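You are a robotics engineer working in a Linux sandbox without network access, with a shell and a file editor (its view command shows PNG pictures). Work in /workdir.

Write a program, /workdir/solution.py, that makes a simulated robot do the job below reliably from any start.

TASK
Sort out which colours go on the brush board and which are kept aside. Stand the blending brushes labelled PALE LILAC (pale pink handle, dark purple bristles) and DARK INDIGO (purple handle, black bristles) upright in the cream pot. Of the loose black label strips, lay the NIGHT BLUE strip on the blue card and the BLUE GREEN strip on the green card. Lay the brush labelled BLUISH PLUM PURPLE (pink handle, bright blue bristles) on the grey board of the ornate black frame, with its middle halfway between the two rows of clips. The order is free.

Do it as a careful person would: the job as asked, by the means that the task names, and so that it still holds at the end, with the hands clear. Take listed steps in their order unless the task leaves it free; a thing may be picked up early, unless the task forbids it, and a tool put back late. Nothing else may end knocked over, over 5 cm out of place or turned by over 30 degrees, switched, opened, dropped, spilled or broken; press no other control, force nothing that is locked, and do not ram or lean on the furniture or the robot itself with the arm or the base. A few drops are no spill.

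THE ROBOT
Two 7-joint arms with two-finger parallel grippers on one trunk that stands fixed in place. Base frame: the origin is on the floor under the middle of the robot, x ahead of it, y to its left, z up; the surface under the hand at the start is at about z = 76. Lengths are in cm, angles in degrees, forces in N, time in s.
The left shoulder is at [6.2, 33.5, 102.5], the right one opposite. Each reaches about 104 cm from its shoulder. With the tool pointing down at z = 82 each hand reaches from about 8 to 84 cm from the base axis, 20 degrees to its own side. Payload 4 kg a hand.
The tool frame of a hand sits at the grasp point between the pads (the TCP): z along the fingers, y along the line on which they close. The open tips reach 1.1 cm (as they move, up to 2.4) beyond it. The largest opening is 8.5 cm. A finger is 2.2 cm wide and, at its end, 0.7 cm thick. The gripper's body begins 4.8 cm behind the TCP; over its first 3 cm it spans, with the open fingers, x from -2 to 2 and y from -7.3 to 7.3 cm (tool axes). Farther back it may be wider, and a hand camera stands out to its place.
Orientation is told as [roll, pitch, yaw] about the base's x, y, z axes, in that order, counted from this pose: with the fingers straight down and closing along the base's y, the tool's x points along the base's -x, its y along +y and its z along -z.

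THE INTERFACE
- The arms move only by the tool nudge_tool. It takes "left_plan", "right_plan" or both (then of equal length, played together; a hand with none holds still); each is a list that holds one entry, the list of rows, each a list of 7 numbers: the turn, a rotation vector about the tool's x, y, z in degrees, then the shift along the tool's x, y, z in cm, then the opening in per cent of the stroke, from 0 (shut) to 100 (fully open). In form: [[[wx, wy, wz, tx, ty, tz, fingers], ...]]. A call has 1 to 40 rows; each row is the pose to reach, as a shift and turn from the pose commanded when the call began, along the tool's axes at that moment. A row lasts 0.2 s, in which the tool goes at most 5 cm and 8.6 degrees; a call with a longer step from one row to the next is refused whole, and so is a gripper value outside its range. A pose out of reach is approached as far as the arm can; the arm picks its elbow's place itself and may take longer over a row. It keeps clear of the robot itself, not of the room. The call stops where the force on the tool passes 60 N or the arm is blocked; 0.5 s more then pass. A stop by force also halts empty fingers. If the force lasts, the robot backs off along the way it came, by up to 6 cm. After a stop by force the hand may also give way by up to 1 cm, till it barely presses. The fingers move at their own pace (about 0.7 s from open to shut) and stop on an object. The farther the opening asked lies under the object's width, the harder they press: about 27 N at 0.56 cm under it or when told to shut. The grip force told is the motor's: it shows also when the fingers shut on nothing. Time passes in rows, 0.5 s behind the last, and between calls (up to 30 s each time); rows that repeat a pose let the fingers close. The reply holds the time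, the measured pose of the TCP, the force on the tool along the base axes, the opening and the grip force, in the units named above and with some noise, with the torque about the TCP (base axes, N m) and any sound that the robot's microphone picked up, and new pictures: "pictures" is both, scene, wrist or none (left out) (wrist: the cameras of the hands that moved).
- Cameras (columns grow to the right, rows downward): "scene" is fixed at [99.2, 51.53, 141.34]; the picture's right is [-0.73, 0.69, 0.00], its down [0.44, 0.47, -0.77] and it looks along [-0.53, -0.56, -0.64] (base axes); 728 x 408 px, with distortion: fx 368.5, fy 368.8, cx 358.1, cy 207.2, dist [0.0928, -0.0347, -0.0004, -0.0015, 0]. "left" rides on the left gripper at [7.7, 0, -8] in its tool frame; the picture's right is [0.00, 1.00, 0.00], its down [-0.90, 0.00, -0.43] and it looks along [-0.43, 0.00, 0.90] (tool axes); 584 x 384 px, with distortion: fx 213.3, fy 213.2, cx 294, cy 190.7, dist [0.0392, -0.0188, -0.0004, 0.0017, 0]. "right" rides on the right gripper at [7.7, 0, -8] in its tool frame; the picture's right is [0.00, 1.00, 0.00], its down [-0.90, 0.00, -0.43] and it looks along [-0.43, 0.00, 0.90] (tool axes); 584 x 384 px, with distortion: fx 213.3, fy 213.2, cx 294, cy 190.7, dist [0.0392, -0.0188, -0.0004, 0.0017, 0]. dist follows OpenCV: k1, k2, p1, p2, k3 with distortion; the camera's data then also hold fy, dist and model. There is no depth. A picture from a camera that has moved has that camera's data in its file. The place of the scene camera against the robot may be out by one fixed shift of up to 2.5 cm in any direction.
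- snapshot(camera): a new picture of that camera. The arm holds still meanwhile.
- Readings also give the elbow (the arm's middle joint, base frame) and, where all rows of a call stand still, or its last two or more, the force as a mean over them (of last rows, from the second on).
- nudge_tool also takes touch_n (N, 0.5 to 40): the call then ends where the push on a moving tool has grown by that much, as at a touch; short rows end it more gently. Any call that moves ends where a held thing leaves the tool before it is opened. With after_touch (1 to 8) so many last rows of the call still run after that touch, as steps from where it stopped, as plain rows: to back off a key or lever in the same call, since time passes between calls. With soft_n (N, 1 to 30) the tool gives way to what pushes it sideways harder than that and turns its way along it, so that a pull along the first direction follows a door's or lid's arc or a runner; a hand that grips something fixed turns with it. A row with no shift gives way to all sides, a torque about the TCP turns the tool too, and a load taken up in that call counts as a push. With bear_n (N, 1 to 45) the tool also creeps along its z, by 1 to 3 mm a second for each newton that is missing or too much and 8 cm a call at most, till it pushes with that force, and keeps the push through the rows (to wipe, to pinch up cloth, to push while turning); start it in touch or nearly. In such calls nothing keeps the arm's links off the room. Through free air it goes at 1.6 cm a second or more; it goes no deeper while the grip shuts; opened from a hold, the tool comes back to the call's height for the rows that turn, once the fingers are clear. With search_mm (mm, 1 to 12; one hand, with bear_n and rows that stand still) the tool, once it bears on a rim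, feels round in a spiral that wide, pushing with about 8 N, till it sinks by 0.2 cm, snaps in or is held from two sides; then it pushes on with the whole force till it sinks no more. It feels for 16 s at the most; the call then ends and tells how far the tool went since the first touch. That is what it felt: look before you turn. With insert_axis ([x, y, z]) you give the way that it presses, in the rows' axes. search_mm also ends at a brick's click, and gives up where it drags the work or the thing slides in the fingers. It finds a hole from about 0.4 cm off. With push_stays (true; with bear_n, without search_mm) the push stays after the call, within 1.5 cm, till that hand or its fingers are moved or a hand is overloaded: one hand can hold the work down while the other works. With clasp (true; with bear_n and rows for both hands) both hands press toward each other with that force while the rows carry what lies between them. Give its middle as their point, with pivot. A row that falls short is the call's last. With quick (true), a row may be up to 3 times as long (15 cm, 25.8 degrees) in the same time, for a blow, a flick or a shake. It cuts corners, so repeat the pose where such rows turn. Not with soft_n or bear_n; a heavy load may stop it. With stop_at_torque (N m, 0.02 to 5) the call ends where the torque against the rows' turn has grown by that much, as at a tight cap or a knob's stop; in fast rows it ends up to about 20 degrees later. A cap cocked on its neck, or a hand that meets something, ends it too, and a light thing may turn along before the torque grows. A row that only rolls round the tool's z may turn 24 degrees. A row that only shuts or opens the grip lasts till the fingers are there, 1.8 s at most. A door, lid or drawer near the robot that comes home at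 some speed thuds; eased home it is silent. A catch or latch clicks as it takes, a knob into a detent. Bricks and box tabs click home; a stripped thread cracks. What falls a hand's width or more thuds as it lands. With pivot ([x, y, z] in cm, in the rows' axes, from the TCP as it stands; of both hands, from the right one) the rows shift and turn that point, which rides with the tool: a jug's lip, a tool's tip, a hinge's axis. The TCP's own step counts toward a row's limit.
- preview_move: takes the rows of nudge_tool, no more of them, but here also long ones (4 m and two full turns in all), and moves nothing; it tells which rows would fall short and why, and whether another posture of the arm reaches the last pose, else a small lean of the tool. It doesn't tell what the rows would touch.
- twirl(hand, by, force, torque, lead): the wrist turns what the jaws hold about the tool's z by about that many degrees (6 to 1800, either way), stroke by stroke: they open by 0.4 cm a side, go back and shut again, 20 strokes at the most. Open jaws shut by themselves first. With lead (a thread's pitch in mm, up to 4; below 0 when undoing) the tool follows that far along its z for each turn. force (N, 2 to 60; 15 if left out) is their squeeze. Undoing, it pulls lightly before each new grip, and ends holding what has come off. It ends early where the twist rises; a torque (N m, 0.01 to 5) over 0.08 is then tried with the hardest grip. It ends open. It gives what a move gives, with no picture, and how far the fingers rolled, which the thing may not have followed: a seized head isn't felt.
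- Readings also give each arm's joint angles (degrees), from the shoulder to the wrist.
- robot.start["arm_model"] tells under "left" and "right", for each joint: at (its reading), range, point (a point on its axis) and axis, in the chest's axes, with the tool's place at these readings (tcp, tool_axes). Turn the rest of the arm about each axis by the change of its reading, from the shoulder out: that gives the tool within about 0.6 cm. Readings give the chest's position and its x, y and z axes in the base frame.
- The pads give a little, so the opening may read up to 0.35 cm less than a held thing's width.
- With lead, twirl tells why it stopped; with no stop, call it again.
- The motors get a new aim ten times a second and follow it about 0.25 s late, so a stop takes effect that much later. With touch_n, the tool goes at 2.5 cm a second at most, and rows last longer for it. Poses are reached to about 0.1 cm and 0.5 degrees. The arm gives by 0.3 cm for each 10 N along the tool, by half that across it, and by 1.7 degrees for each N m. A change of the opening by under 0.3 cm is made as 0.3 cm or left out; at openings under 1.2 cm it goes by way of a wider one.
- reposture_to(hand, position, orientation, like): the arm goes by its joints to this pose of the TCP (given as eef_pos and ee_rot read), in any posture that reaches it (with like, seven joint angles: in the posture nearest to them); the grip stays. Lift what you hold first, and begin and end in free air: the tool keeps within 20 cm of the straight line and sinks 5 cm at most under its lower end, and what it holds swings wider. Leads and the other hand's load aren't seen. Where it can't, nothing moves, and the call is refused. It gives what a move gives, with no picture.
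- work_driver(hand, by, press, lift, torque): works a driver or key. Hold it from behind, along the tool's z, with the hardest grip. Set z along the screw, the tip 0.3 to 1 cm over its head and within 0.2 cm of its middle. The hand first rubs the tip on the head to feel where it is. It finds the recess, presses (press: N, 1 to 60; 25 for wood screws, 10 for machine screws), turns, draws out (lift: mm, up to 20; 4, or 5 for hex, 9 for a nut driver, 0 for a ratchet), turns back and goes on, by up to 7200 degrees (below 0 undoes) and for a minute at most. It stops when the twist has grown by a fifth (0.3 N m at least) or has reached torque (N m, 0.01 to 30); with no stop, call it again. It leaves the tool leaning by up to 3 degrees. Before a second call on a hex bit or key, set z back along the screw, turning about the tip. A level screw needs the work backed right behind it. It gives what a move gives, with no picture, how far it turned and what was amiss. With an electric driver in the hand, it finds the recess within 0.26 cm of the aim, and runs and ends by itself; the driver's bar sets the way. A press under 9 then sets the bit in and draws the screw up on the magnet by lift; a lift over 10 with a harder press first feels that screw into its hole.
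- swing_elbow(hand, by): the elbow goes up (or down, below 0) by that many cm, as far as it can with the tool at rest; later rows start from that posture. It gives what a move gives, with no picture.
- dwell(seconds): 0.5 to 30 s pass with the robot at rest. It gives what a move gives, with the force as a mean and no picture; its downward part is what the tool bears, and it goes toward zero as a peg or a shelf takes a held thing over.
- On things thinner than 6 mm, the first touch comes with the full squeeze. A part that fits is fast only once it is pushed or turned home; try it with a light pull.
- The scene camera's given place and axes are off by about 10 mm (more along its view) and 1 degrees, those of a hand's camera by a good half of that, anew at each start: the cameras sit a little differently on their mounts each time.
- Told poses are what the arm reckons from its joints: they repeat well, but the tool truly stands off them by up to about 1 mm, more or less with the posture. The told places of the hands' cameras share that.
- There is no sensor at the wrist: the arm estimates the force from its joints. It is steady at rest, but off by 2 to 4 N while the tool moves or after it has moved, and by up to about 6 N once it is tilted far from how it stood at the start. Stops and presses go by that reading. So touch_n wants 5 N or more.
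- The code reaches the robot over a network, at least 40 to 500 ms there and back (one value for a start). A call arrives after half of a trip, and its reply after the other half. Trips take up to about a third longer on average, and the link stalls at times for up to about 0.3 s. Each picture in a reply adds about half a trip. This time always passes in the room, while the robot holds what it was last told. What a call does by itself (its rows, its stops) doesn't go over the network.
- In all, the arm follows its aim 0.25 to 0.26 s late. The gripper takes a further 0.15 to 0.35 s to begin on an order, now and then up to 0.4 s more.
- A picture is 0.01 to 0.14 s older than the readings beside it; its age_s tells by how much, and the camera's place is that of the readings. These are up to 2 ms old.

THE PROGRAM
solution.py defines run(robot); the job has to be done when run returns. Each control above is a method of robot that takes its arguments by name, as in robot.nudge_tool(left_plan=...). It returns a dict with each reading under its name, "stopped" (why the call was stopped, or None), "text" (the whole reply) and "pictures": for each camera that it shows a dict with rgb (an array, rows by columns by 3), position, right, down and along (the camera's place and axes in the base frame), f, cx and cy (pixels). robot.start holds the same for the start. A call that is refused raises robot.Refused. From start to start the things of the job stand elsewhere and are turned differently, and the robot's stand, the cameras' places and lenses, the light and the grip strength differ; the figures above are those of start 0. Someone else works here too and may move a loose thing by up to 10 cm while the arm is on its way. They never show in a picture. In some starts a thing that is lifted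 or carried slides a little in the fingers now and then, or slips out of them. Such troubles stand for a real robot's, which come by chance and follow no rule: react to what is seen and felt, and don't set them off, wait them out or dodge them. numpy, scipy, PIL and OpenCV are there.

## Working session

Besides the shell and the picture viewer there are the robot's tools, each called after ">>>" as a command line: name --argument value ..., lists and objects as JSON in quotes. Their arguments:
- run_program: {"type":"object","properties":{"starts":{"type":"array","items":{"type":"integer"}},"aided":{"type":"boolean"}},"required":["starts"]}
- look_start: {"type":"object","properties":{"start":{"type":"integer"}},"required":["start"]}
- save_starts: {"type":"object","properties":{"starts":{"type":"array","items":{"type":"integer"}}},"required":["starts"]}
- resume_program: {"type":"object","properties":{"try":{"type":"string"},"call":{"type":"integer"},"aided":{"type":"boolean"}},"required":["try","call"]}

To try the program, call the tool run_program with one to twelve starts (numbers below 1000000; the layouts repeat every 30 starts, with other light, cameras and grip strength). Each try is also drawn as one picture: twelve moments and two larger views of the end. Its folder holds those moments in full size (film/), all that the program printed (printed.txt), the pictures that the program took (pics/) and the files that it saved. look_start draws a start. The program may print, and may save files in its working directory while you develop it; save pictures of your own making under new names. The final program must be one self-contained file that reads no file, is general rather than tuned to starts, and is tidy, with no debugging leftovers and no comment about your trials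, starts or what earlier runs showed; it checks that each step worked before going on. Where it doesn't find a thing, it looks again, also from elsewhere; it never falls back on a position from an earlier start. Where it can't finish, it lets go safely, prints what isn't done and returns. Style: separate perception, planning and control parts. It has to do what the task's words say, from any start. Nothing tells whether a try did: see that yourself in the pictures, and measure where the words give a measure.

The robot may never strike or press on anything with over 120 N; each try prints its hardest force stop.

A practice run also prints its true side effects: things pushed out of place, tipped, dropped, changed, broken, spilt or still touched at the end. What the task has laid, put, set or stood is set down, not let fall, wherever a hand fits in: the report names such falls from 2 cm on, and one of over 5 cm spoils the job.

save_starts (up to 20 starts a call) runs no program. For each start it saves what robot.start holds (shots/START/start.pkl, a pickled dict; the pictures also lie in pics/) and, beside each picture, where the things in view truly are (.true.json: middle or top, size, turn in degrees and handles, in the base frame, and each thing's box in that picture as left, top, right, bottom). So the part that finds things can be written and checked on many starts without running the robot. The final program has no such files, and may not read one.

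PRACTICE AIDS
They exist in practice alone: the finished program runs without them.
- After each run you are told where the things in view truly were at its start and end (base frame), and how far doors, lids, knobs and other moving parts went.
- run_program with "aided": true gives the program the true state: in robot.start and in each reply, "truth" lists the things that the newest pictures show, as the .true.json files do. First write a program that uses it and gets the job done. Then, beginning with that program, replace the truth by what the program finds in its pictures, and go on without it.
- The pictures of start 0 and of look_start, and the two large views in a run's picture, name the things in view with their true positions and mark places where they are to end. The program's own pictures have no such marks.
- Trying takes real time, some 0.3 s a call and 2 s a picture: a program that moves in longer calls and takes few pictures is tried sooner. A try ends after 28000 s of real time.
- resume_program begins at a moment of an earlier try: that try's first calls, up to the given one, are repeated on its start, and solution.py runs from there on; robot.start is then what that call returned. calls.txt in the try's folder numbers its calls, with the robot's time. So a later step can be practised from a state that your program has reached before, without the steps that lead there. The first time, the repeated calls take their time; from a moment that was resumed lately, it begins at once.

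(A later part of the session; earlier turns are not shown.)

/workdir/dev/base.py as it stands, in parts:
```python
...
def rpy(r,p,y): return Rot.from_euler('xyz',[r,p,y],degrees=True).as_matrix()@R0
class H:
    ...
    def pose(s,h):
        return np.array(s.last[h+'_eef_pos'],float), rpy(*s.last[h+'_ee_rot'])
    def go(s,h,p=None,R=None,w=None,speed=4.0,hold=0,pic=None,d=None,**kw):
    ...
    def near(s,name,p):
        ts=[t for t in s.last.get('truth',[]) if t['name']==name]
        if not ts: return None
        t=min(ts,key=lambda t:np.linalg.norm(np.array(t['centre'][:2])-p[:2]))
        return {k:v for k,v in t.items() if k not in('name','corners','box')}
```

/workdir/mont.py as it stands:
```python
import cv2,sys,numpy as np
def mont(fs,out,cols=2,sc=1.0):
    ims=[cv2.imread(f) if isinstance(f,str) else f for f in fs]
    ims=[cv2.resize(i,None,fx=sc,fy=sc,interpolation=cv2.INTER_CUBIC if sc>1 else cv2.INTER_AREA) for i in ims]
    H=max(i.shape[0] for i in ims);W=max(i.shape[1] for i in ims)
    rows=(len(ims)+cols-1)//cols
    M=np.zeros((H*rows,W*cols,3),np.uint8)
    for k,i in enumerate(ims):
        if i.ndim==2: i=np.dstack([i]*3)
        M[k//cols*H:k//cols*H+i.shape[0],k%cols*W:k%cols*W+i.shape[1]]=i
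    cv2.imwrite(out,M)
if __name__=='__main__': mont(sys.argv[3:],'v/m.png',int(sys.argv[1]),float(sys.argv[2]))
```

>>> run_program --starts '[0]' --aided true

```text
start 0: the program ran to its end; ended at 51 s after 18 calls; force stops 0; side effects: none; picture: runs/007_start0/film.png
truly, at the start (base frame, cm): blending brush middle [62.5, -2.9, 77.2], turned 9.0 degrees; brush pot middle [40.9, 18.0, 81.0], turned 133.0 degrees; blending brush middle [62.2, -17.9, 77.2], turned 4.0 degrees; label strip middle [65.8, -33.6, 76.1], its own corners [[66.3, -30.3, 76.3], [64.5, -36.6, 76.3], [65.3, -36.9, 76.3], [67.1, -30.6, 76.3]], 100% lying open; blank card middle [33.1, -11.1, 76.0], turned 151.0 degrees; label strip middle [61.2, -30.6, 76.1], its own corners [[59.1, -27.5, 76.1], [62.5, -34.2, 76.1], [63.3, -33.7, 76.1], [59.9, -27.1, 76.1]], 100% lying open; blank card middle [35.5, -30.5, 76.0], turned -109.0 degrees; blending brush middle [62.6, -12.3, 77.2], turned 1.0 degrees; board middle top [79.5, 19.0, 76.9], turned -90.0 degrees; label strip middle [49.2, -28.7, 76.0], its own corners [[49.5, -25.0, 76.1], [48.0, -32.2, 76.1], [48.9, -32.4, 76.1], [50.4, -25.2, 76.1]], 100% lying open; label strip middle [52.4, -30.2, 76.1], its own corners [[51.5, -26.8, 76.2], [52.4, -33.7, 76.2], [53.3, -33.6, 76.2], [52.4, -26.7, 76.2]], 100% lying open; label strip middle [51.0, -15.0, 76.0], its own corners [[49.7, -11.5, 76.1], [51.5, -18.8, 76.1], [52.3, -18.5, 76.1], [50.5, -11.3, 76.1]], 100% lying open; blending brush middle [67.2, 9.5, 78.1], turned -1.0 degrees; label strip middle [55.2, -29.1, 76.1], its own corners [[55.3, -25.6, 76.2], [54.2, -32.5, 76.3], [55.1, -32.6, 76.3], [56.2, -25.7, 76.2]], 100% lying open; blending brush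 middle [67.9, 13.0, 78.1], turned 2.0 degrees; sixth lower clip tongue middle [70.4, 9.3, 77.6], turned to -0.0 degrees (shut 0.0, open 28.0)
truly, at the end (base frame, cm): blending brush middle [62.5, -2.9, 77.2], turned 9.0 degrees; brush pot middle [41.0, 18.4, 81.0], turned 134.0 degrees; blending brush middle [41.2, 18.7, 82.9], turned 87.0 degrees; label strip middle [65.8, -33.6, 76.1], its own corners [[66.3, -30.3, 76.3], [64.5, -36.6, 76.3], [65.3, -36.9, 76.3], [67.1, -30.6, 76.3]], 100% lying open; blank card middle [33.1, -11.1, 76.0], turned 151.0 degrees; label strip middle [61.2, -30.6, 76.1], its own corners [[59.1, -27.5, 76.1], [62.5, -34.2, 76.1], [63.3, -33.7, 76.1], [59.9, -27.1, 76.1]], 100% lying open; blank card middle [35.5, -30.5, 76.0], turned -109.0 degrees; blending brush middle [62.6, -12.3, 77.2], turned 1.0 degrees; board middle top [79.5, 19.0, 76.9], turned -90.0 degrees; label strip middle [51.0, -15.0, 76.0], its own corners [[49.7, -11.5, 76.1], [51.5, -18.8, 76.1], [52.3, -18.5, 76.1], [50.5, -11.3, 76.1]], 100% lying open; blending brush middle [67.2, 9.5, 78.1], turned -1.0 degrees; blending brush middle [67.9, 13.0, 78.1], turned 2.0 degrees; sixth lower clip tongue middle [70.4, 9.3, 77.6], turned to -0.0 degrees (shut 0.0, open 28.0); blending brush middle [63.7, -6.0, 77.2], turned -5.0 degrees; fifth lower clip tongue middle [70.7, 12.9, 77.6], turned to -0.0 degrees (shut 0.0, open 28.0); fourth lower clip tongue middle [70.6, 16.6, 77.6], turned to -0.0 degrees (shut 0.0, open 28.0)
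truly, parts that move: sixth lower clip tongue turns from 0 (shut) to 28 (open) degrees: -0 at the start, -0 to -0 on the way, -0 at the end; loose clip tongue turns from 0 (shut) to 28 (open) degrees: -0 at the start, -0 to -0 on the way, -0 at the end; fifth lower clip tongue turns from 0 (shut) to 28 (open) degrees: -0 at the start, -0 to -0 on the way, -0 at the end; third lower clip tongue turns from 0 (shut) to 28 (open) degrees: -0 at the start, -0 to -0 on the way, -0 at the end; fourth lower clip tongue turns from 0 (shut) to 28 (open) degrees: -0 at the start, -0 to -0 on the way, -0 at the end; second lower clip tongue turns from 0 (shut) to 28 (open) degrees: -0 at the start, -0 to -0 on the way, -0 at the end; first lower clip tongue turns from 0 (shut) to 28 (open) degrees: -0 at the start, -0 to -0 on the way, -0 at the end
lt': 0, 'foot_top_z': [83.4, 85.8]}
go r [ 45. -12.  95.] -> [44.99, -11.97, 94.95] [-0.2, 0.1, -89.7] F [1.7, -3.0, -1.0] w 0.71 26.2 None 
go l [ 45.  25. 105.] -> [45.03, 21.79, 106.22] [-0.1, -0.3, -73.7] F [0.3, -1.3, 0.6] w 8.53 0.2 None {'left hand out of reach, approached as far as the arm can': 'row 10 (row 10: joint 6, 7 at its end (1 is at the shoulder); short by 0.3 cm and 1.0 degrees)'}
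go r [45. -3. 97.] -> [45.09, -3.02, 97.04] [-126.8, 90.0, 143.1] F [2.6, -4.0, -2.3] w 0.71 26.6 None 
{'centre': [45.1, -1.6, 94.8], 'size': [14.9, 2.6, 2.4], 'yaw': 6.0, 'tilt': 90, 'foot_top_z': [87.4, 102.3]} [-45.3, 95.5, -81.8, 115.5, -6.0, 19.6, 105.2] [34.71, -63.59, 99.1]
go l [38.  8. 92.] -> [38.33, 8.44, 92.42] [1.3, -43.2, -32.4] F [1.6, 0.3, -0.3] w 8.53 0.0 None {'left hand out of reach, approached as far as the arm can': 'row 8 (row 8: joint 4 at its end (1 is at the shoulder); short by 0.8 cm and 2.0 degrees)'}
go l [45. 12. 92.] -> [45.37, 12.26, 92.39] [-1.5, -43.2, -90.3] F [-0.1, 0.5, 1.1] w 8.53 0.0 None 
go l [ 45.  45. 112.] -> [46.64, 44.51, 113.44] [1.6, 1.4, -1.1] F [0.5, 0.0, -0.1] w 8.53 0.0 None 
go r [40.9 19.4 99. ] -> [40.88, 19.41, 99.05] [-0.4, 74.8, -90.4] F [1.7, -2.2, -2.4] w 0.71 26.8 None 
{'centre': [40.9, 20.2, 96.5], 'size': [14.9, 2.6, 2.4], 'yaw': 90.0, 'tilt': 75, 'foot_top_z': [89.1, 104.0]} [-9.4, 74.1, -79.8, 110.9, -14.4, -8.2, 90.5] [45.61, -40.58, 114.6]
go r [40.9 19.4 90. ] -> [40.87, 19.45, 89.98] [-0.3, 75.0, -90.3] F [2.1, -1.3, 0.3] w 0.71 26.7 None 
go r [40.9 19.4 86. ] -> [40.91, 19.42, 86.44] [-0.3, 74.9, -90.2] F [2.4, -3.1, 1.6] w 0.71 26.8 stopped in row 16 (right hand): the force on the tool changed by as much as was asked; the commanded pose now lies on the row's line, as far along as the tool got {'stopped in row 16 (right hand)': "the force on the tool changed by as much as was asked; the commanded pose now lies on the row's line, as far along as the tool got"}
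{'centre': [40.9, 20.2, 83.9], 'size': [14.9, 2.6, 2.4], 'yaw': 90.0, 'tilt': 75, 'foot_top_z': [76.5, 91.4]}
go r [40.91 19.42 86.44] -> [40.97, 19.33, 86.57] [-0.4, 74.9, -90.4] F [3.8, -2.8, 2.4] w 3.97 0.0 None 
{'centre': [41.3, 18.7, 82.9], 'size': [14.9, 2.6, 2.4], 'yaw': 87.0, 'tilt': 53, 'foot_top_z': [76.2, 89.7]}
go r [40.91  9.42 92.44] -> [40.89, 9.39, 92.41] [-0.2, 74.9, -90.2] F [1.2, -0.5, -2.8] w 4.0 0.1 None 
{'centre': [41.2, 18.7, 82.9], 'size': [14.9, 2.6, 2.4], 'yaw': 87.0, 'tilt': 53, 'foot_top_z': [76.2, 89.7]}
```

```bash
cd /workdir; d=$(ls -d runs/* | tail -1); cut -c1-260 $d/printed.txt | head -18; python3 mont.py 4 0.8 $(ls $d/pics/*t.png | tail -n +3)
```

```text
go r [ 55. -14.  88.] -> [55.04, -13.96, 87.97] [-0.2, -0.1, -89.9] F [-0.1, -4.0, 1.8] w 8.53 0.0 None 
go r [ 57. -16.  85.] -> [57.04, -15.97, 85.07] [-0.2, 25.2, -179.4] F [0.5, -0.8, 0.6] w 8.53 0.2 None 
go r [57. -6. 85.] -> [57.06, -5.97, 84.99] [0.1, 25.2, -179.1] F [1.5, -0.9, -0.4] w 8.53 0.0 None 
go r [ 64.39 -17.75  83.  ] -> [64.37, -17.74, 83.01] [-0.2, 0.1, -175.9] F [1.3, -2.1, -1.9] w 2.05 0.1 None 
go r [ 64.39 -17.75  78.55] -> [64.4, -17.71, 78.53] [-0.1, 0.1, -175.9] F [0.3, -3.0, 1.4] w 2.05 0.1 None 
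go r [ 64.39 -17.75  78.55] -> [64.41, -17.71, 78.56] [-0.1, 0.1, -175.9] F [0.3, -3.2, 1.7] w 0.71 26.7 None 
{'centre': [62.2, -17.8, 77.2], 'size': [14.9, 2.6, 2.4], 'yaw': 4.0, 'tilt': 0, 'foot_top_z': [76.0, 78.4]}
go r [ 64.39 -17.75  86.  ] -> [64.39, -17.7, 86.02] [-0.1, 0.1, -175.9] F [1.7, -2.0, -2.2] w 0.71 26.7 None 
{'centre': [62.2, -17.9, 84.6], 'size': [14.9, 2.6, 2.4], 'yaw': 4.0, 'tilt': 0, 'foot_top_z': [83.4, 85.8]}
go r [ 45. -12.  95.] -> [44.99, -11.97, 94.95] [-0.2, 0.1, -89.7] F [1.7, -3.0, -1.0] w 0.71 26.2 None 
go l [ 45.  25. 105.] -> [45.03, 21.79, 106.22] [-0.1, -0.3, -73.7] F [0.3, -1.3, 0.6] w 8.53 0.2 None {'left hand out of reach, approached as far as the arm can': 'row 10 (row 10: joint 6, 7 at its end (1 is at the shoulder); short by 0.3 cm and 1.0 degrees)'
go r [45. -3. 97.] -> [45.09, -3.02, 97.04] [-126.8, 90.0, 143.1] F [2.6, -4.0, -2.3] w 0.71 26.6 None 
{'centre': [45.1, -1.6, 94.8], 'size': [14.9, 2.6, 2.4], 'yaw': 6.0, 'tilt': 90, 'foot_top_z': [87.4, 102.3]} [-45.3, 95.5, -81.8, 115.5, -6.0, 19.6, 105.2] [34.71, -63.59, 99.1]
go l [38.  8. 92.] -> [38.33, 8.44, 92.42] [1.3, -43.2, -32.4] F [1.6, 0.3, -0.3] w 8.53 0.0 None {'left hand out of reach, approached as far as the arm can': 'row 8 (row 8: joint 4 at its end (1 is at the shoulder); short by 0.8 cm and 2.0 degrees)'}
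go l [45. 12. 92.] -> [45.37, 12.26, 92.39] [-1.5, -43.2, -90.3] F [-0.1, 0.5, 1.1] w 8.53 0.0 None 
go l [ 45.  45. 112.] -> [46.64, 44.51, 113.44] [1.6, 1.4, -1.1] F [0.5, 0.0, -0.1] w 8.53 0.0 None 
go r [40.9 19.4 99. ] -> [40.88, 19.41, 99.05] [-0.4, 74.8, -90.4] F [1.7, -2.2, -2.4] w 0.71 26.8 None 
{'centre': [40.9, 20.2, 96.5], 'size': [14.9, 2.6, 2.4], 'yaw': 90.0, 'tilt': 75, 'foot_top_z': [89.1, 104.0]} [-9.4, 74.1, -79.8, 110.9, -14.4, -8.2, 90.5] [45.61, -40.58, 114.6]
```

View /workdir/v/m.png

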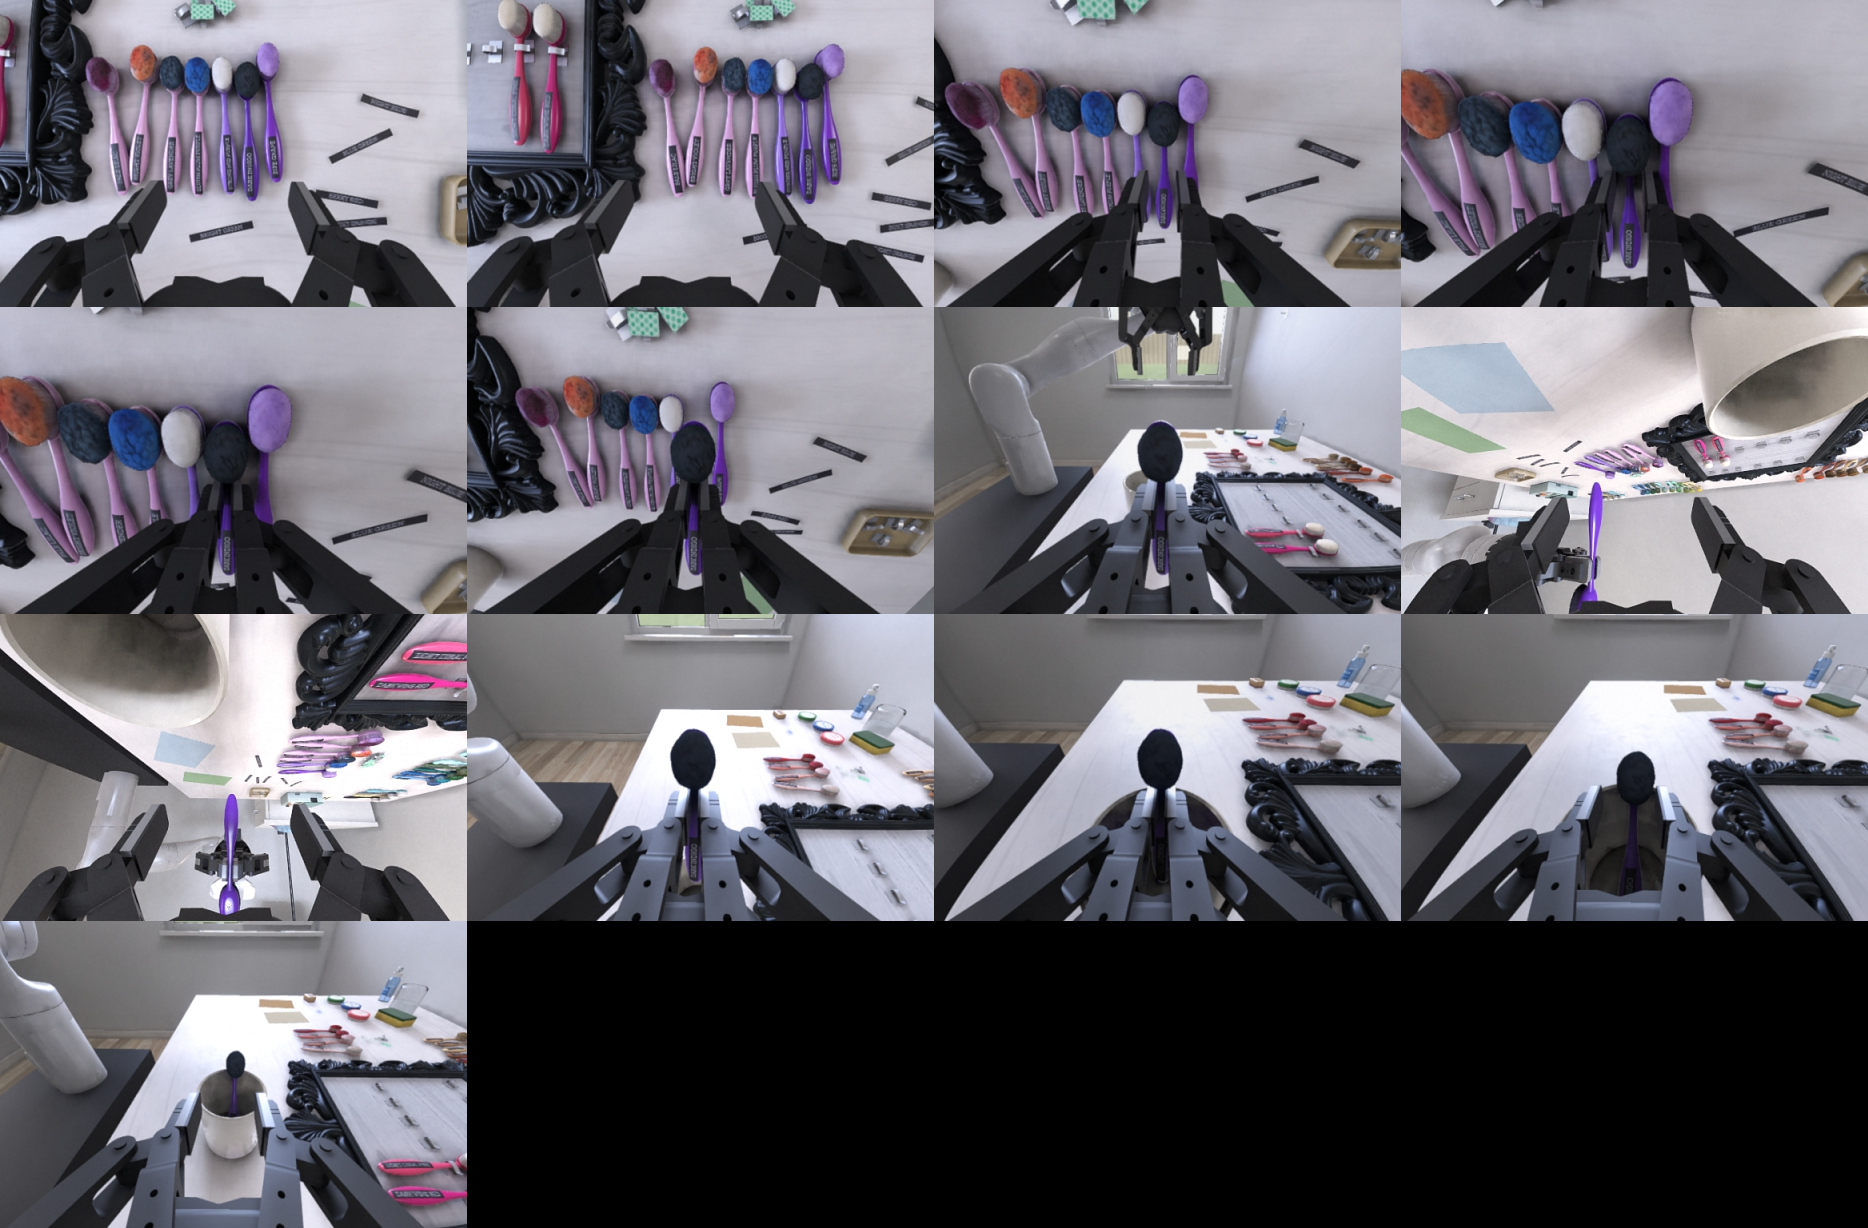

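```bash
cd /workdir; cat > dev/e3.py <<'E'
def run(robot):
    h=H(robot)
    h.go('left',[35,55,112],rpy(0,0,0))
    h.go('right',[55,-14,88],rpy(0,0,-90))
    pot=np.array([40.9,18.0])
    for cc,yaw,lean,az in [((62.2,-17.9),4,5,60),((62.6,-12.3),1,10,115)]:
        A=14
        a=np.radians(yaw); ax=np.array([np.cos(a),np.sin(a),0]); g=np.array([*cc,76.6])+2.2*ax
        R=rpy(0,-A,yaw-180); z=R[:,2]; p=g-z*2.2
        h.go('right',[55,-14,95],rpy(0,0,-120))
        h.go('right',p-4*z,R,w=2.0,hold=2)
        h.go('right',p,speed=1,hold=2)
        h.go('right',w=0,hold=3); t=h.near('blending brush',g)
        p,R=h.pose('right'); foot=R.T@(np.array([*cc,76.6])-7.45*ax-p)
        h.go('right',d=[0,0,8],speed=1,hold=2)
        h.go('right',[45,-12,95],rpy(0,0,-90),speed=2)
        R=rpy(0,90-A-lean,az-180); u=np.array([np.cos(np.radians(az)),np.sin(np.radians(az))])
        h.go('right',[45,-3,99],R,speed=2)
        f=np.array([*(pot+u*(3.0-9.4*np.tan(np.radians(lean)))),89])
        h.go('right',f-R@foot,speed=2)
        h.go('right',d=[0,0,-11],speed=2)
        h.go('right',d=[0,0,-3],speed=0.1,touch_n=5); print(h.near('blending brush',pot+u*3))
        h.go('right',d=[0,0,0.05],hold=2)
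        h.go('right',w=1.4,hold=6,pic='wrist'); print(h.near('blending brush',pot+u*3))
        h.go('right',d=-R[:,2]*3,speed=0.3);
        h.go('right',d=-R[:,2]*6+[0,0,3],speed=1,pic='both'); print(h.near('blending brush',pot+u*3))
        h.last=robot.dwell(seconds=30);  print(h.near('blending brush',pot+u*3))
        h.go('right',d=-R[:,2]*6+[0,0,7])
    h.go('right',[45,-24,105],rpy(0,0,-120))
    h.go('left',[42,18,96],rpy(0,25,0),pic='both')
    for k in range(4):
        h.last=robot.dwell(seconds=30);  print([(t['centre'],t['tilt']) for t in h.last['truth'] if t.get('tilt',0)>10])
E
cat dev/base.py dev/e3.py > solution.py
```

```text
(no output)
```

>>> run_program --starts '[0]' --aided true

```text
start 0: the program ran to its end; ended at 269 s after 40 calls; force stops 0; side effects: brush plum tipped; picture: runs/008_start0/film.png
truly, at the start (base frame, cm): blending brush middle [62.5, -2.9, 77.2], turned 9.0 degrees; brush pot middle [40.9, 18.0, 81.0], turned 133.0 degrees; blending brush middle [62.2, -17.9, 77.2], turned 4.0 degrees; label strip middle [65.8, -33.6, 76.1], its own corners [[66.3, -30.3, 76.3], [64.5, -36.6, 76.3], [65.3, -36.9, 76.3], [67.1, -30.6, 76.3]], 100% lying open; blank card middle [33.1, -11.1, 76.0], turned 151.0 degrees; label strip middle [61.2, -30.6, 76.1], its own corners [[59.1, -27.5, 76.1], [62.5, -34.2, 76.1], [63.3, -33.7, 76.1], [59.9, -27.1, 76.1]], 100% lying open; blank card middle [35.5, -30.5, 76.0], turned -109.0 degrees; blending brush middle [62.6, -12.3, 77.2], turned 1.0 degrees; board middle top [79.5, 19.0, 76.9], turned -90.0 degrees; label strip middle [49.2, -28.7, 76.0], its own corners [[49.5, -25.0, 76.1], [48.0, -32.2, 76.1], [48.9, -32.4, 76.1], [50.4, -25.2, 76.1]], 100%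 lying open; label strip middle [52.4, -30.2, 76.1], its own corners [[51.5, -26.8, 76.2], [52.4, -33.7, 76.2], [53.3, -33.6, 76.2], [52.4, -26.7, 76.2]], 100% lying open; label strip middle [51.0, -15.0, 76.0], its own corners [[49.7, -11.5, 76.1], [51.5, -18.8, 76.1], [52.3, -18.5, 76.1], [50.5, -11.3, 76.1]], 100% lying open; blending brush middle [67.2, 9.5, 78.1], turned -1.0 degrees; label strip middle [55.2, -29.1, 76.1], its own corners [[55.3, -25.6, 76.2], [54.2, -32.5, 76.3], [55.1, -32.6, 76.3], [56.2, -25.7, 76.2]], 100% lying open; blending brush middle [67.9, 13.0, 78.1], turned 2.0 degrees; sixth lower clip tongue middle [70.4, 9.3, 77.6], turned to -0.0 degrees (shut 0.0, open 28.0)
truly, at the end (base frame, cm): blending brush middle [62.5, -2.9, 77.2], turned 9.0 degrees; brush pot middle [40.9, 18.0, 81.0], turned 133.0 degrees; blending brush middle [42.3, 20.3, 84.0], turned 57.0 degrees; label strip middle [65.8, -33.6, 76.1], its own corners [[66.3, -30.3, 76.3], [64.5, -36.6, 76.3], [65.3, -36.9, 76.3], [67.1, -30.6, 76.3]], 100% lying open; blank card middle [33.1, -11.1, 76.0], turned 151.0 degrees; label strip middle [61.2, -30.6, 76.1], its own corners [[59.1, -27.5, 76.1], [62.5, -34.2, 76.1], [63.3, -33.7, 76.1], [59.9, -27.1, 76.1]], 100% lying open; blank card middle [35.5, -30.5, 76.0], turned -109.0 degrees; blending brush middle [42.3, 11.2, 82.8], turned 108.0 degrees; board middle top [79.5, 19.0, 76.9], turned -90.0 degrees; label strip middle [49.2, -28.7, 76.0], its own corners [[49.5, -25.0, 76.1], [48.0, -32.2, 76.1], [48.9, -32.4, 76.1], [50.4, -25.2, 76.1]], 100% lying open; label strip middle [52.4, -30.2, 76.1], its own corners [[51.5, -26.8, 76.2], [52.4, -33.7, 76.2], [53.3, -33.6, 76.2], [52.4, -26.7, 76.2]], 100% lying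 open; label strip middle [51.0, -15.0, 76.0], its own corners [[49.7, -11.5, 76.1], [51.5, -18.8, 76.1], [52.3, -18.5, 76.1], [50.5, -11.3, 76.1]], 100% lying open; label strip middle [55.2, -29.1, 76.1], its own corners [[55.3, -25.6, 76.2], [54.2, -32.5, 76.3], [55.1, -32.6, 76.3], [56.2, -25.7, 76.2]], 100% lying open; blending brush middle [67.9, 13.0, 78.1], turned 2.0 degrees; blending brush middle [67.2, 9.5, 78.1], turned -1.0 degrees; third lower clip tongue middle [70.5, 20.5, 77.6], turned to -0.0 degrees (shut 0.0, open 28.0)
truly, parts that move: sixth lower clip tongue turns from 0 (shut) to 28 (open) degrees: -0 at the start, -0 to -0 on the way, -0 at the end; loose clip tongue turns from 0 (shut) to 28 (open) degrees: -0 at the start, -0 to -0 on the way, -0 at the end; loose clip tongue turns from 0 (shut) to 28 (open) degrees: -0 at the start, -0 to -0 on the way, -0 at the end; third lower clip tongue turns from 0 (shut) to 28 (open) degrees: -0 at the start, -0 to -0 on the way, -0 at the end; fourth lower clip tongue turns from 0 (shut) to 28 (open) degrees: -0 at the start, -0 to -0 on the way, -0 at the end; second lower clip tongue turns from 0 (shut) to 28 (open) degrees: -0 at the start, -0 to -0 on the way, -0 at the end; fifth lower clip tongue turns from 0 (shut) to 28 (open) degrees: -0 at the start, -0 to -0 on the way, -0 at the end; first lower clip tongue turns from 0 (shut) to 28 (open) degrees: -0 at the start, -0 to -0 on the way, -0 at the end
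5 None {'right hand out of reach, approached as far as the arm can': 'row 1 (row 1: joint 6, 7 at its end (1 is at the shoulder); short by 0.8 cm and 6.0 degrees)'}
go r [40.55 18.88 99.38] -> [41.41, 12.18, 98.44] [-0.1, 1.9, -91.7] F [1.8, -3.3, -1.1] w 0.71 26.9 None {'right hand out of reach, approached as far as the arm can': 'row 13 (row 13: joint 6, 7 at its end (1 is at the shoulder); short by 1.0 cm and 0.0 degrees)'}
go r [41.41 12.18 87.44] -> [41.41, 12.09, 88.05] [0.0, 2.4, -91.7] F [-0.2, -5.5, 13.1] w 0.71 26.9 None 
go r [41.41 12.18 84.44] -> [41.45, 12.02, 88.0] [-0.3, 2.0, -91.8] F [2.0, -4.7, 2.2] w 0.71 27.2 stopped in row 4 (right hand): the force on the tool changed by as much as was asked; the commanded pose now lies on the row's line, as far along as the tool got {'stopped in row 4 (right hand)': "the force on the tool changed by as much as was asked; the commanded pose now lies on the row's line, as far along as the tool got"}
{'centre': [42.3, 20.3, 84.0], 'size': [14.9, 2.6, 2.4], 'yaw': 57.0, 'tilt': 78, 'foot_top_z': [76.5, 91.6]}
go r [41.45 12.02 88.05] -> [41.43, 12.07, 88.02] [-0.3, 2.1, -91.7] F [1.6, -3.6, 1.5] w 0.71 26.8 None 
go r [41.45 12.02 88.05] -> [41.41, 12.09, 88.03] [0.1, 1.8, -91.7] F [2.6, -3.0, 0.6] w 1.4 0.4 None 
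{'centre': [42.3, 20.3, 84.0], 'size': [14.9, 2.6, 2.4], 'yaw': 57.0, 'tilt': 78, 'foot_top_z': [76.5, 91.6]}
go r [42.61  9.54 89.27] -> [42.56, 9.61, 89.29] [0.1, 1.8, -91.7] F [0.8, -0.7, -0.5] w 1.4 0.0 None 
go r [44.92  4.57 94.71] -> [44.84, 4.61, 94.75] [0.1, 1.8, -91.7] F [2.2, -0.3, -0.9] w 1.4 0.1 None 
{'centre': [42.3, 20.3, 84.0], 'size': [14.9, 2.6, 2.4], 'yaw': 57.0, 'tilt': 78, 'foot_top_z': [76.5, 91.6]}
{'centre': [42.3, 20.3, 84.0], 'size': [14.9, 2.6, 2.4], 'yaw': 57.0, 'tilt': 78, 'foot_top_z': [76.5, 91.6]}
go r [ 47.24  -0.4  104.15] -> [44.94, 4.09, 95.79] [0.1, 1.8, -91.7] F [1.7, -2.0, -2.0] w 1.4 0.2 None {'right hand out of reach, approached as far as the arm can': 'row 1 (row 1: joint 6, 7 at its end (1 is at the shoulder); short by 2.5 cm and 0.0 degrees)'}
go r [ 45. -24. 105.] -> [44.88, -24.09, 104.93] [-0.3, 0.2, -120.3] F [2.7, -1.5, 0.5] w 1.4 0.0 None 
go l [42. 18. 96.] -> [41.87, 17.95, 95.97] [0.1, 24.9, -0.2] F [1.0, -0.7, -0.3] w 8.53 0.0 None 
[([42.3, 20.3, 84.0], 78), ([42.3, 11.2, 82.8], 66)]
[([42.3, 20.3, 84.0], 78), ([42.3, 11.2, 82.8], 66)]
[([42.3, 20.3, 84.0], 78), ([42.3, 11.2, 82.8], 66)]
[([42.3, 20.3, 84.0], 78), ([42.3, 11.2, 82.8], 66)]
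```

```bash
cd /workdir; d=$(ls -d runs/* | tail -1); cut -c1-160 $d/printed.txt | head -22; python3 mont.py 3 0.8 $(ls $d/pics/*.png | tail -n 6)
```

```text
go l [ 35.  55. 112.] -> [35.07, 54.97, 111.99] [0.0, 0.1, -0.2] F [0.2, -0.3, -0.3] w 8.53 0.0 None 
go r [ 55. -14.  88.] -> [55.04, -13.94, 87.99] [0.1, -0.1, -90.0] F [0.5, -3.5, 0.9] w 8.53 0.1 None 
go r [ 55. -14.  95.] -> [55.0, -13.96, 95.03] [0.1, 0.1, -119.9] F [1.7, -3.6, -1.4] w 8.53 0.1 None 
go r [ 65.89 -17.64  82.62] -> [65.92, -17.54, 82.59] [-0.1, -13.9, -175.8] F [2.7, -2.6, 0.2] w 2.05 0.1 None 
go r [ 64.93 -17.71  78.73] -> [64.88, -17.69, 78.74] [-0.1, -13.9, -175.8] F [0.5, -3.0, -1.3] w 2.05 0.1 None 
go r [ 64.93 -17.71  78.73] -> [64.89, -17.68, 78.76] [-0.1, -13.9, -175.8] F [0.6, -2.9, -1.1] w 0.71 26.7 None 
go r [ 64.93 -17.71  86.73] -> [64.89, -17.67, 86.75] [-0.1, -13.9, -175.8] F [2.2, -1.8, -2.9] w 0.71 26.7 None 
go r [ 45. -12.  95.] -> [45.01, -12.04, 94.98] [0.1, 0.1, -90.0] F [1.3, -2.2, -0.9] w 0.71 26.9 None 
go r [45. -3. 99.] -> [44.92, -2.97, 99.0] [-0.3, 71.1, -120.2] F [2.3, -2.8, -1.9] w 0.71 26.7 None 
go r [41.36 18.81 99.3 ] -> [41.31, 18.81, 99.27] [0.1, 71.0, -119.9] F [3.1, 0.7, -0.8] w 0.71 27.0 None 
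go r [41.36 18.81 88.3 ] -> [41.35, 18.86, 88.33] [0.0, 71.0, -119.9] F [2.6, -2.5, 0.1] w 0.71 26.6 None 
go r [41.36 18.81 85.3 ] -> [41.36, 18.92, 86.86] [0.1, 71.5, -119.8] F [2.0, -2.6, 1.0] w 0.71 27.0 stopped in row 20 (right hand): the force on the tool chang
{'centre': [42.0, 20.1, 84.1], 'size': [14.9, 2.6, 2.4], 'yaw': 60.0, 'tilt': 84, 'foot_top_z': [76.5, 91.6]}
go r [41.36 18.92 86.91] -> [41.3, 18.86, 86.86] [-0.2, 70.9, -120.1] F [2.8, -1.9, 0.3] w 0.71 26.5 None 
go r [41.36 18.92 86.91] -> [41.3, 18.86, 86.86] [-0.2, 70.9, -120.1] F [2.8, -1.6, -0.3] w 1.4 0.0 None 
{'centre': [42.3, 20.3, 84.0], 'size': [14.9, 2.6, 2.4], 'yaw': 58.0, 'tilt': 78, 'foot_top_z': [76.5, 91.6]}
go r [39.94 16.46 87.89] -> [39.9, 16.42, 87.87] [-0.2, 70.9, -120.1] F [3.7, -0.6, 0.2] w 1.4 0.0 None 
go r [37.11 11.55 92.84] -> [37.11, 11.43, 92.91] [-0.2, 70.9, -120.1] F [3.6, -1.0, -2.4] w 1.4 0.0 None 
{'centre': [42.3, 20.3, 84.0], 'size': [14.9, 2.6, 2.4], 'yaw': 58.0, 'tilt': 78, 'foot_top_z': [76.5, 91.6]}
{'centre': [42.3, 20.3, 84.0], 'size': [14.9, 2.6, 2.4], 'yaw': 58.0, 'tilt': 78, 'foot_top_z': [76.5, 91.6]}
go r [ 34.27   6.64 101.79] -> [36.03, 9.5, 96.93] [-0.2, 70.9, -120.1] F [1.9, -2.0, -1.6] w 1.4 0.1 None {'right hand out of reach, approached as far as the a
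go r [ 55. -14.  95.] -> [54.91, -13.96, 95.11] [-0.4, 0.0, -119.8] F [1.1, -1.6, -0.4] w 1.4 0.0 None 
```

View /workdir/v/m.png

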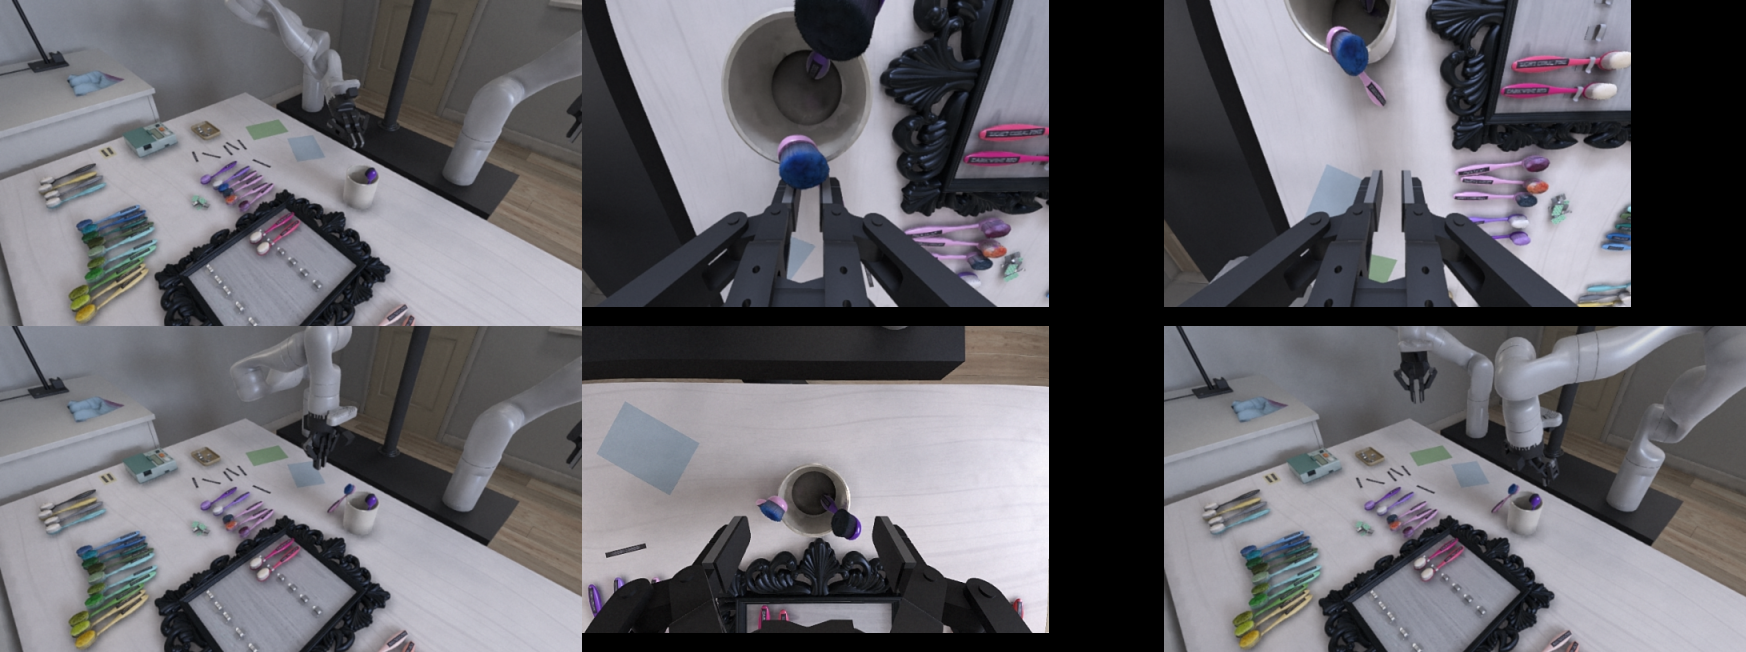

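```bash
cd /workdir; mkdir -p src; cat > src/a_head.py <<'E'
"""Sort blending brushes and label strips with a two-armed robot.

Parts: geometry, perception (pictures to things), planning (things to poses),
control (poses to robot calls) and the job, which ties them together.
Lengths are in cm and angles in degrees, in the base frame unless said otherwise.
"""
import itertools
import warnings
from dataclasses import dataclass, field

import cv2
import numpy as np
from scipy import ndimage, optimize
from scipy.spatial.transform import Rotation

E
cat > src/b_geom.py <<'E'
# ======================================================================
# Geometry
# ======================================================================

TABLE_Z = 76.0
WORK_AREA = ((14.0, -62.0), (104.0, 62.0))
UP = np.array([0.0, 0.0, 1.0])
TOOL_DOWN = np.diag([-1.0, 1.0, -1.0])
FULL_OPENING = 8.5
FINGER_WIDTH = 2.2
FINGER_THICKNESS = 0.7


def unit(v):
    return np.asarray(v, float) / np.linalg.norm(v, axis=-1, keepdims=True)


def turn(axis, degrees):
    return cv2.Rodrigues(np.asarray(axis, float) * np.radians(degrees))[0]


def heading(degrees):
    return np.array([np.cos(np.radians(degrees)), np.sin(np.radians(degrees)), 0.0])


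def bearing(v):
    return float(np.degrees(np.arctan2(v[1], v[0])))


def wrap(degrees):
    return (degrees + 180.0) % 360.0 - 180.0


def at_height(point, z):
    return np.array([point[0], point[1], z], float)


def ground_distance(a, b):
    return float(np.hypot(a[0] - b[0], a[1] - b[1]))


def tool_axes(facing, pitch=0.0):
    """Fingers down, the camera towards `facing`, the fingers pitched that way too."""
    return turn(UP, facing - 180.0) @ turn([0, 1, 0], pitch) @ TOOL_DOWN


def tip_reach(opening):
    """How far the fingertips, which swing on links, stand beyond the TCP."""
    return float(np.sqrt(5.7 ** 2 - ((opening - 1.2) / 2) ** 2) - 3.3)


@dataclass(eq=False)
class Pose:
    p: np.ndarray
    R: np.ndarray

    def __matmul__(self, other):
        return Pose(self.p + self.R @ other.p, self.R @ other.R)

    def inverse(self):
        return Pose(-self.R.T @ self.p, self.R.T)

    def to_base(self, points):
        return np.asarray(points, float) @ self.R.T + self.p

    def to_local(self, points):
        return (np.asarray(points, float) - self.p) @ self.R

    def shifted(self, by):
        return Pose(self.p + by, self.R)

    def raised(self, by):
        return self.shifted(by * UP)

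    def backed(self, by):
        return self.shifted(-by * self.R[:, 2])

    def at_height(self, z):
        return Pose(at_height(self.p, z), self.R)

    def turn_to(self, other):
        return Rotation.from_matrix(self.R.T @ other.R).as_rotvec(degrees=True)

    def gap_to(self, other):
        return np.linalg.norm(other.p - self.p), np.linalg.norm(self.turn_to(other))

    def towards(self, other, share):
        step = Rotation.from_rotvec(share * self.turn_to(other), degrees=True).as_matrix()
        return Pose(self.p + share * (other.p - self.p), self.R @ step)


def pose_with(local_point, at, axes):
    """The tool pose with these axes that brings a point riding with the tool to `at`."""
    return Pose(np.asarray(at, float) - axes @ np.asarray(local_point, float), axes)


E
cat > dev/kin_test.py <<'E'
exec(open('src/a_head.py').read()+open('src/b_geom.py').read())
import pickle
d=pickle.load(open('shots/0/start.pkl','rb'))
for side in ['left','right']:
    m=d['arm_model'][side]; P=np.array(m['point']+[m['tcp']]); A=unit(m['axis']); T=np.array(m['tool_axes']).T
    for j in range(7):
        R=turn(A[j],-m['at'][j]); P[j+1:]=(P[j+1:]-P[j])@R.T+P[j]; A[j+1:]=A[j+1:]@R.T; T=R@T
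    print(P.round(2),A.round(3),T.round(2))
for s in range(30):
    d=pickle.load(open(f'shots/{s}/start.pkl','rb')); print(s,d['left_joint angles'],d['right_joint angles'],d['pictures']['left']['dist'],d['pictures']['left']['cx'])
E
python3 dev/kin_test.py
```

```text
[[  6.    33.   -12.84]
 [  6.    33.54   0.  ]
 [  6.    34.17  21.03]
 [  6.    33.53  42.08]
 [  6.01  32.9   62.92]
 [  6.01  32.88  73.52]
 [  6.02  32.86  90.26]
 [  6.02  32.87 104.47]] [[ 0.  0. -1.]
 [-0.  1.  0.]
 [-0.  0.  1.]
 [-0.  1. -0.]
 [ 0. -0.  1.]
 [-0.  1.  0.]
 [ 0.  0.  1.]] [[-1.  0.  0.]
 [-0. -1.  0.]
 [ 0.  0.  1.]]
[[  6.   -33.   -12.84]
 [  6.01 -33.54   0.  ]
 [  6.   -34.17  21.03]
 [  6.   -33.53  42.08]
 [  6.   -32.9   62.92]
 [  6.   -32.88  73.51]
 [  6.   -32.86  90.26]
 [  6.   -32.86 104.46]] [[ 0.  0.  1.]
 [ 0.  1.  0.]
 [-0.  0. -1.]
 [ 0.  1. -0.]
 [-0.  0. -1.]
 [ 0.  1. -0.]
 [-0. -0. -1.]] [[-1. -0.  0.]
 [ 0. -1.  0.]
 [ 0.  0.  1.]]
0 [26.1, 22.5, -11.6, 66.1, 4.3, 91.8, 143.5] [-45.5, 23.8, -90.6, 83.8, 23.9, 95.9, 137.4] [ 0.0392 -0.0188 -0.0004  0.0017  0.    ] 294.0
1 [12.6, 19.7, -25.6, 70.1, 8.4, 91.9, 143.4] [-21.9, 19.0, -59.7, 87.3, 16.5, 83.1, 141.8] [ 0.0392 -0.0188 -0.0004  0.0017  0.    ] 294.0
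2 [31.4, 11.8, -10.0, 72.8, 2.0, 95.5, 139.1] [123.6, -29.0, 74.1, 90.6, 28.1, 97.0, 132.1] [ 0.0392 -0.0188 -0.0004  0.0017  0.    ] 294.0
3 [32.5, 12.3, -9.1, 75.8, 1.9, 92.1, 138.7] [-44.9, 21.3, -87.4, 80.8, 21.5, 97.6, 140.6] [ 0.0392 -0.0188 -0.0004  0.0017  0.    ] 294.0
4 [15.7, 20.3, -22.8, 69.2, 7.9, 91.9, 142.7] [-34.0, 19.3, -71.1, 90.1, 18.3, 83.8, 141.9] [ 0.0392 -0.0188 -0.0004  0.0017  0.    ] 294.0
5 [-28.8, 21.1, -69.8, 86.6, 19.7, 86.0, 139.0] [-4.2, 14.1, -36.0, 77.3, 8.2, 91.3, 149.2] [ 0.0392 -0.0188 -0.0004  0.0017  0.    ] 294.0
6 [-27.3, 23.6, -73.8, 81.8, 22.6, 91.0, 135.4] [-8.0, 14.8, -41.4, 75.4, 9.6, 93.7, 147.9] [ 0.0392 -0.0188 -0.0004  0.0017  0.    ] 294.0
7 [7.7, 13.0, -21.0, 73.1, 4.7, 94.7, 152.2] [-22.7, 18.5, -59.4, 88.4, 15.9, 82.1, 142.4] [ 0.0392 -0.0188 -0.0004  0.0017  0.    ] 294.0
8 [-2.8, 11.9, -30.9, 78.7, 6.1, 91.1, 152.3] [-17.4, 12.5, -47.9, 75.0, 9.2, 96.4, 151.2] [ 0.0392 -0.0188 -0.0004  0.0017  0.    ] 294.0
9 [41.0, 13.0, 0.9, 72.4, -0.1, 94.7, 139.9] [110.0, -24.9, 68.0, 89.4, 23.3, 99.6, 140.1] [ 0.0392 -0.0188 -0.0004  0.0017  0.    ] 294.0
10 [-11.3, 22.1, -54.1, 83.5, 17.9, 83.4, 137.2] [-28.2, 30.6, -67.8, 79.0, 28.1, 88.5, 142.7] [ 0.0392 -0.0188 -0.0004  0.0017  0.    ] 294.0
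11 [19.0, 22.9, -22.5, 64.6, 8.5, 94.0, 140.7] [-31.1, 21.8, -74.2, 83.9, 21.0, 89.9, 138.0] [ 0.0392 -0.0188 -0.0004  0.0017  0.    ] 294.0
12 [30.8, 3.7, -1.5, 79.2, 0.1, 97.1, 147.6] [-30.5, 19.0, -69.1, 85.3, 17.8, 87.7, 141.5] [ 0.0392 -0.0188 -0.0004  0.0017  0.    ] 294.0
13 [-21.4, 23.5, 21.0, 76.8, -8.3, 81.2, -137.9] [-41.9, 20.3, -81.6, 85.9, 20.1, 90.9, 141.2] [ 0.0392 -0.0188 -0.0004  0.0017  0.    ] 294.0
14 [15.4, 2.5, -16.5, 81.8, 0.8, 95.7, 148.2] [-22.8, 18.5, -60.2, 87.3, 16.2, 83.6, 142.2] [ 0.0392 -0.0188 -0.0004  0.0017  0.    ] 294.0
15 [4.4, 15.7, -28.7, 77.1, 7.5, 89.0, 147.6] [-46.7, 25.8, -94.8, 83.4, 25.9, 98.0, 135.3] [ 0.0392 -0.0188 -0.0004  0.0017  0.    ] 294.0
16 [37.4, 8.5, 1.3, 75.1, -0.2, 96.5, 143.9] [127.4, -30.6, 73.0, 86.4, 29.9, 101.6, 129.5] [ 0.0392 -0.0188 -0.0004  0.0017  0.    ] 294.0
17 [12.2, 20.7, -26.5, 76.2, 9.1, 85.1, 141.9] [-22.2, 18.4, -60.0, 85.1, 15.8, 85.4, 142.4] [ 0.0392 -0.0188 -0.0004  0.0017  0.    ] 294.0
18 [29.7, 10.1, -9.9, 75.9, 1.6, 94.2, 140.8] [-46.6, 22.7, -89.3, 85.4, 22.7, 93.9, 139.0] [ 0.0392 -0.0188 -0.0004  0.0017  0.    ] 294.0
19 [6.3, 17.3, -29.5, 71.3, 8.4, 93.6, 145.8] [-37.7, 20.9, -77.3, 88.9, 20.3, 86.6, 140.0] [ 0.0392 -0.0188 -0.0004  0.0017  0.    ] 294.0
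20 [30.0, 10.4, -9.9, 75.3, 1.8, 94.4, 140.4] [-36.7, 30.9, -76.2, 80.7, 29.9, 91.0, 143.1] [ 0.0392 -0.0188 -0.0004  0.0017  0.    ] 294.0
21 [27.6, 9.3, -11.3, 74.1, 1.9, 96.8, 141.4] [34.8, 2.1, 4.2, 80.0, -0.1, 98.0, 149.3] [ 0.0392 -0.0188 -0.0004  0.0017  0.    ] 294.0
22 [-2.1, 17.6, -39.5, 75.0, 11.1, 91.2, 144.1] [-31.9, 14.5, -66.2, 74.1, 13.5, 99.7, 148.8] [ 0.0392 -0.0188 -0.0004  0.0017  0.    ] 294.0
23 [10.5, 20.1, -27.1, 78.9, 9.1, 83.2, 142.8] [-34.5, 29.4, -70.9, 82.3, 27.7, 87.6, 144.7] [ 0.0392 -0.0188 -0.0004  0.0017  0.    ] 294.0
24 [2.6, 13.9, -28.2, 75.2, 6.5, 92.5, 150.1] [-38.4, 19.4, -77.0, 86.3, 19.0, 89.2, 141.9] [ 0.0392 -0.0188 -0.0004  0.0017  0.    ] 294.0
25 [30.4, 9.5, -8.3, 73.6, 1.3, 96.9, 141.6] [-41.0, 23.4, -86.0, 83.6, 23.5, 94.1, 137.2] [ 0.0392 -0.0188 -0.0004  0.0017  0.    ] 294.0
26 [30.6, 3.7, -1.8, 79.4, 0.1, 96.9, 147.6] [-15.6, 14.8, -49.6, 76.5, 11.2, 93.8, 147.7] [ 0.0392 -0.0188 -0.0004  0.0017  0.    ] 294.0
27 [1.3, 17.3, -34.8, 76.7, 9.7, 89.0, 145.0] [-45.6, 26.9, -76.3, 86.2, 26.2, 87.2, 149.5] [ 0.0392 -0.0188 -0.0004  0.0017  0.    ] 294.0
28 [16.7, 21.5, -22.3, 73.1, 8.0, 87.0, 142.0] [-47.1, 23.0, -90.3, 85.2, 23.1, 94.4, 138.5] [ 0.0392 -0.0188 -0.0004  0.0017  0.    ] 294.0
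29 [13.0, 20.8, -25.8, 75.2, 8.9, 86.1, 142.0] [-46.7, 22.3, -88.7, 85.8, 22.4, 93.3, 139.4] [ 0.0392 -0.0188 -0.0004  0.0017  0.    ] 294.0
```

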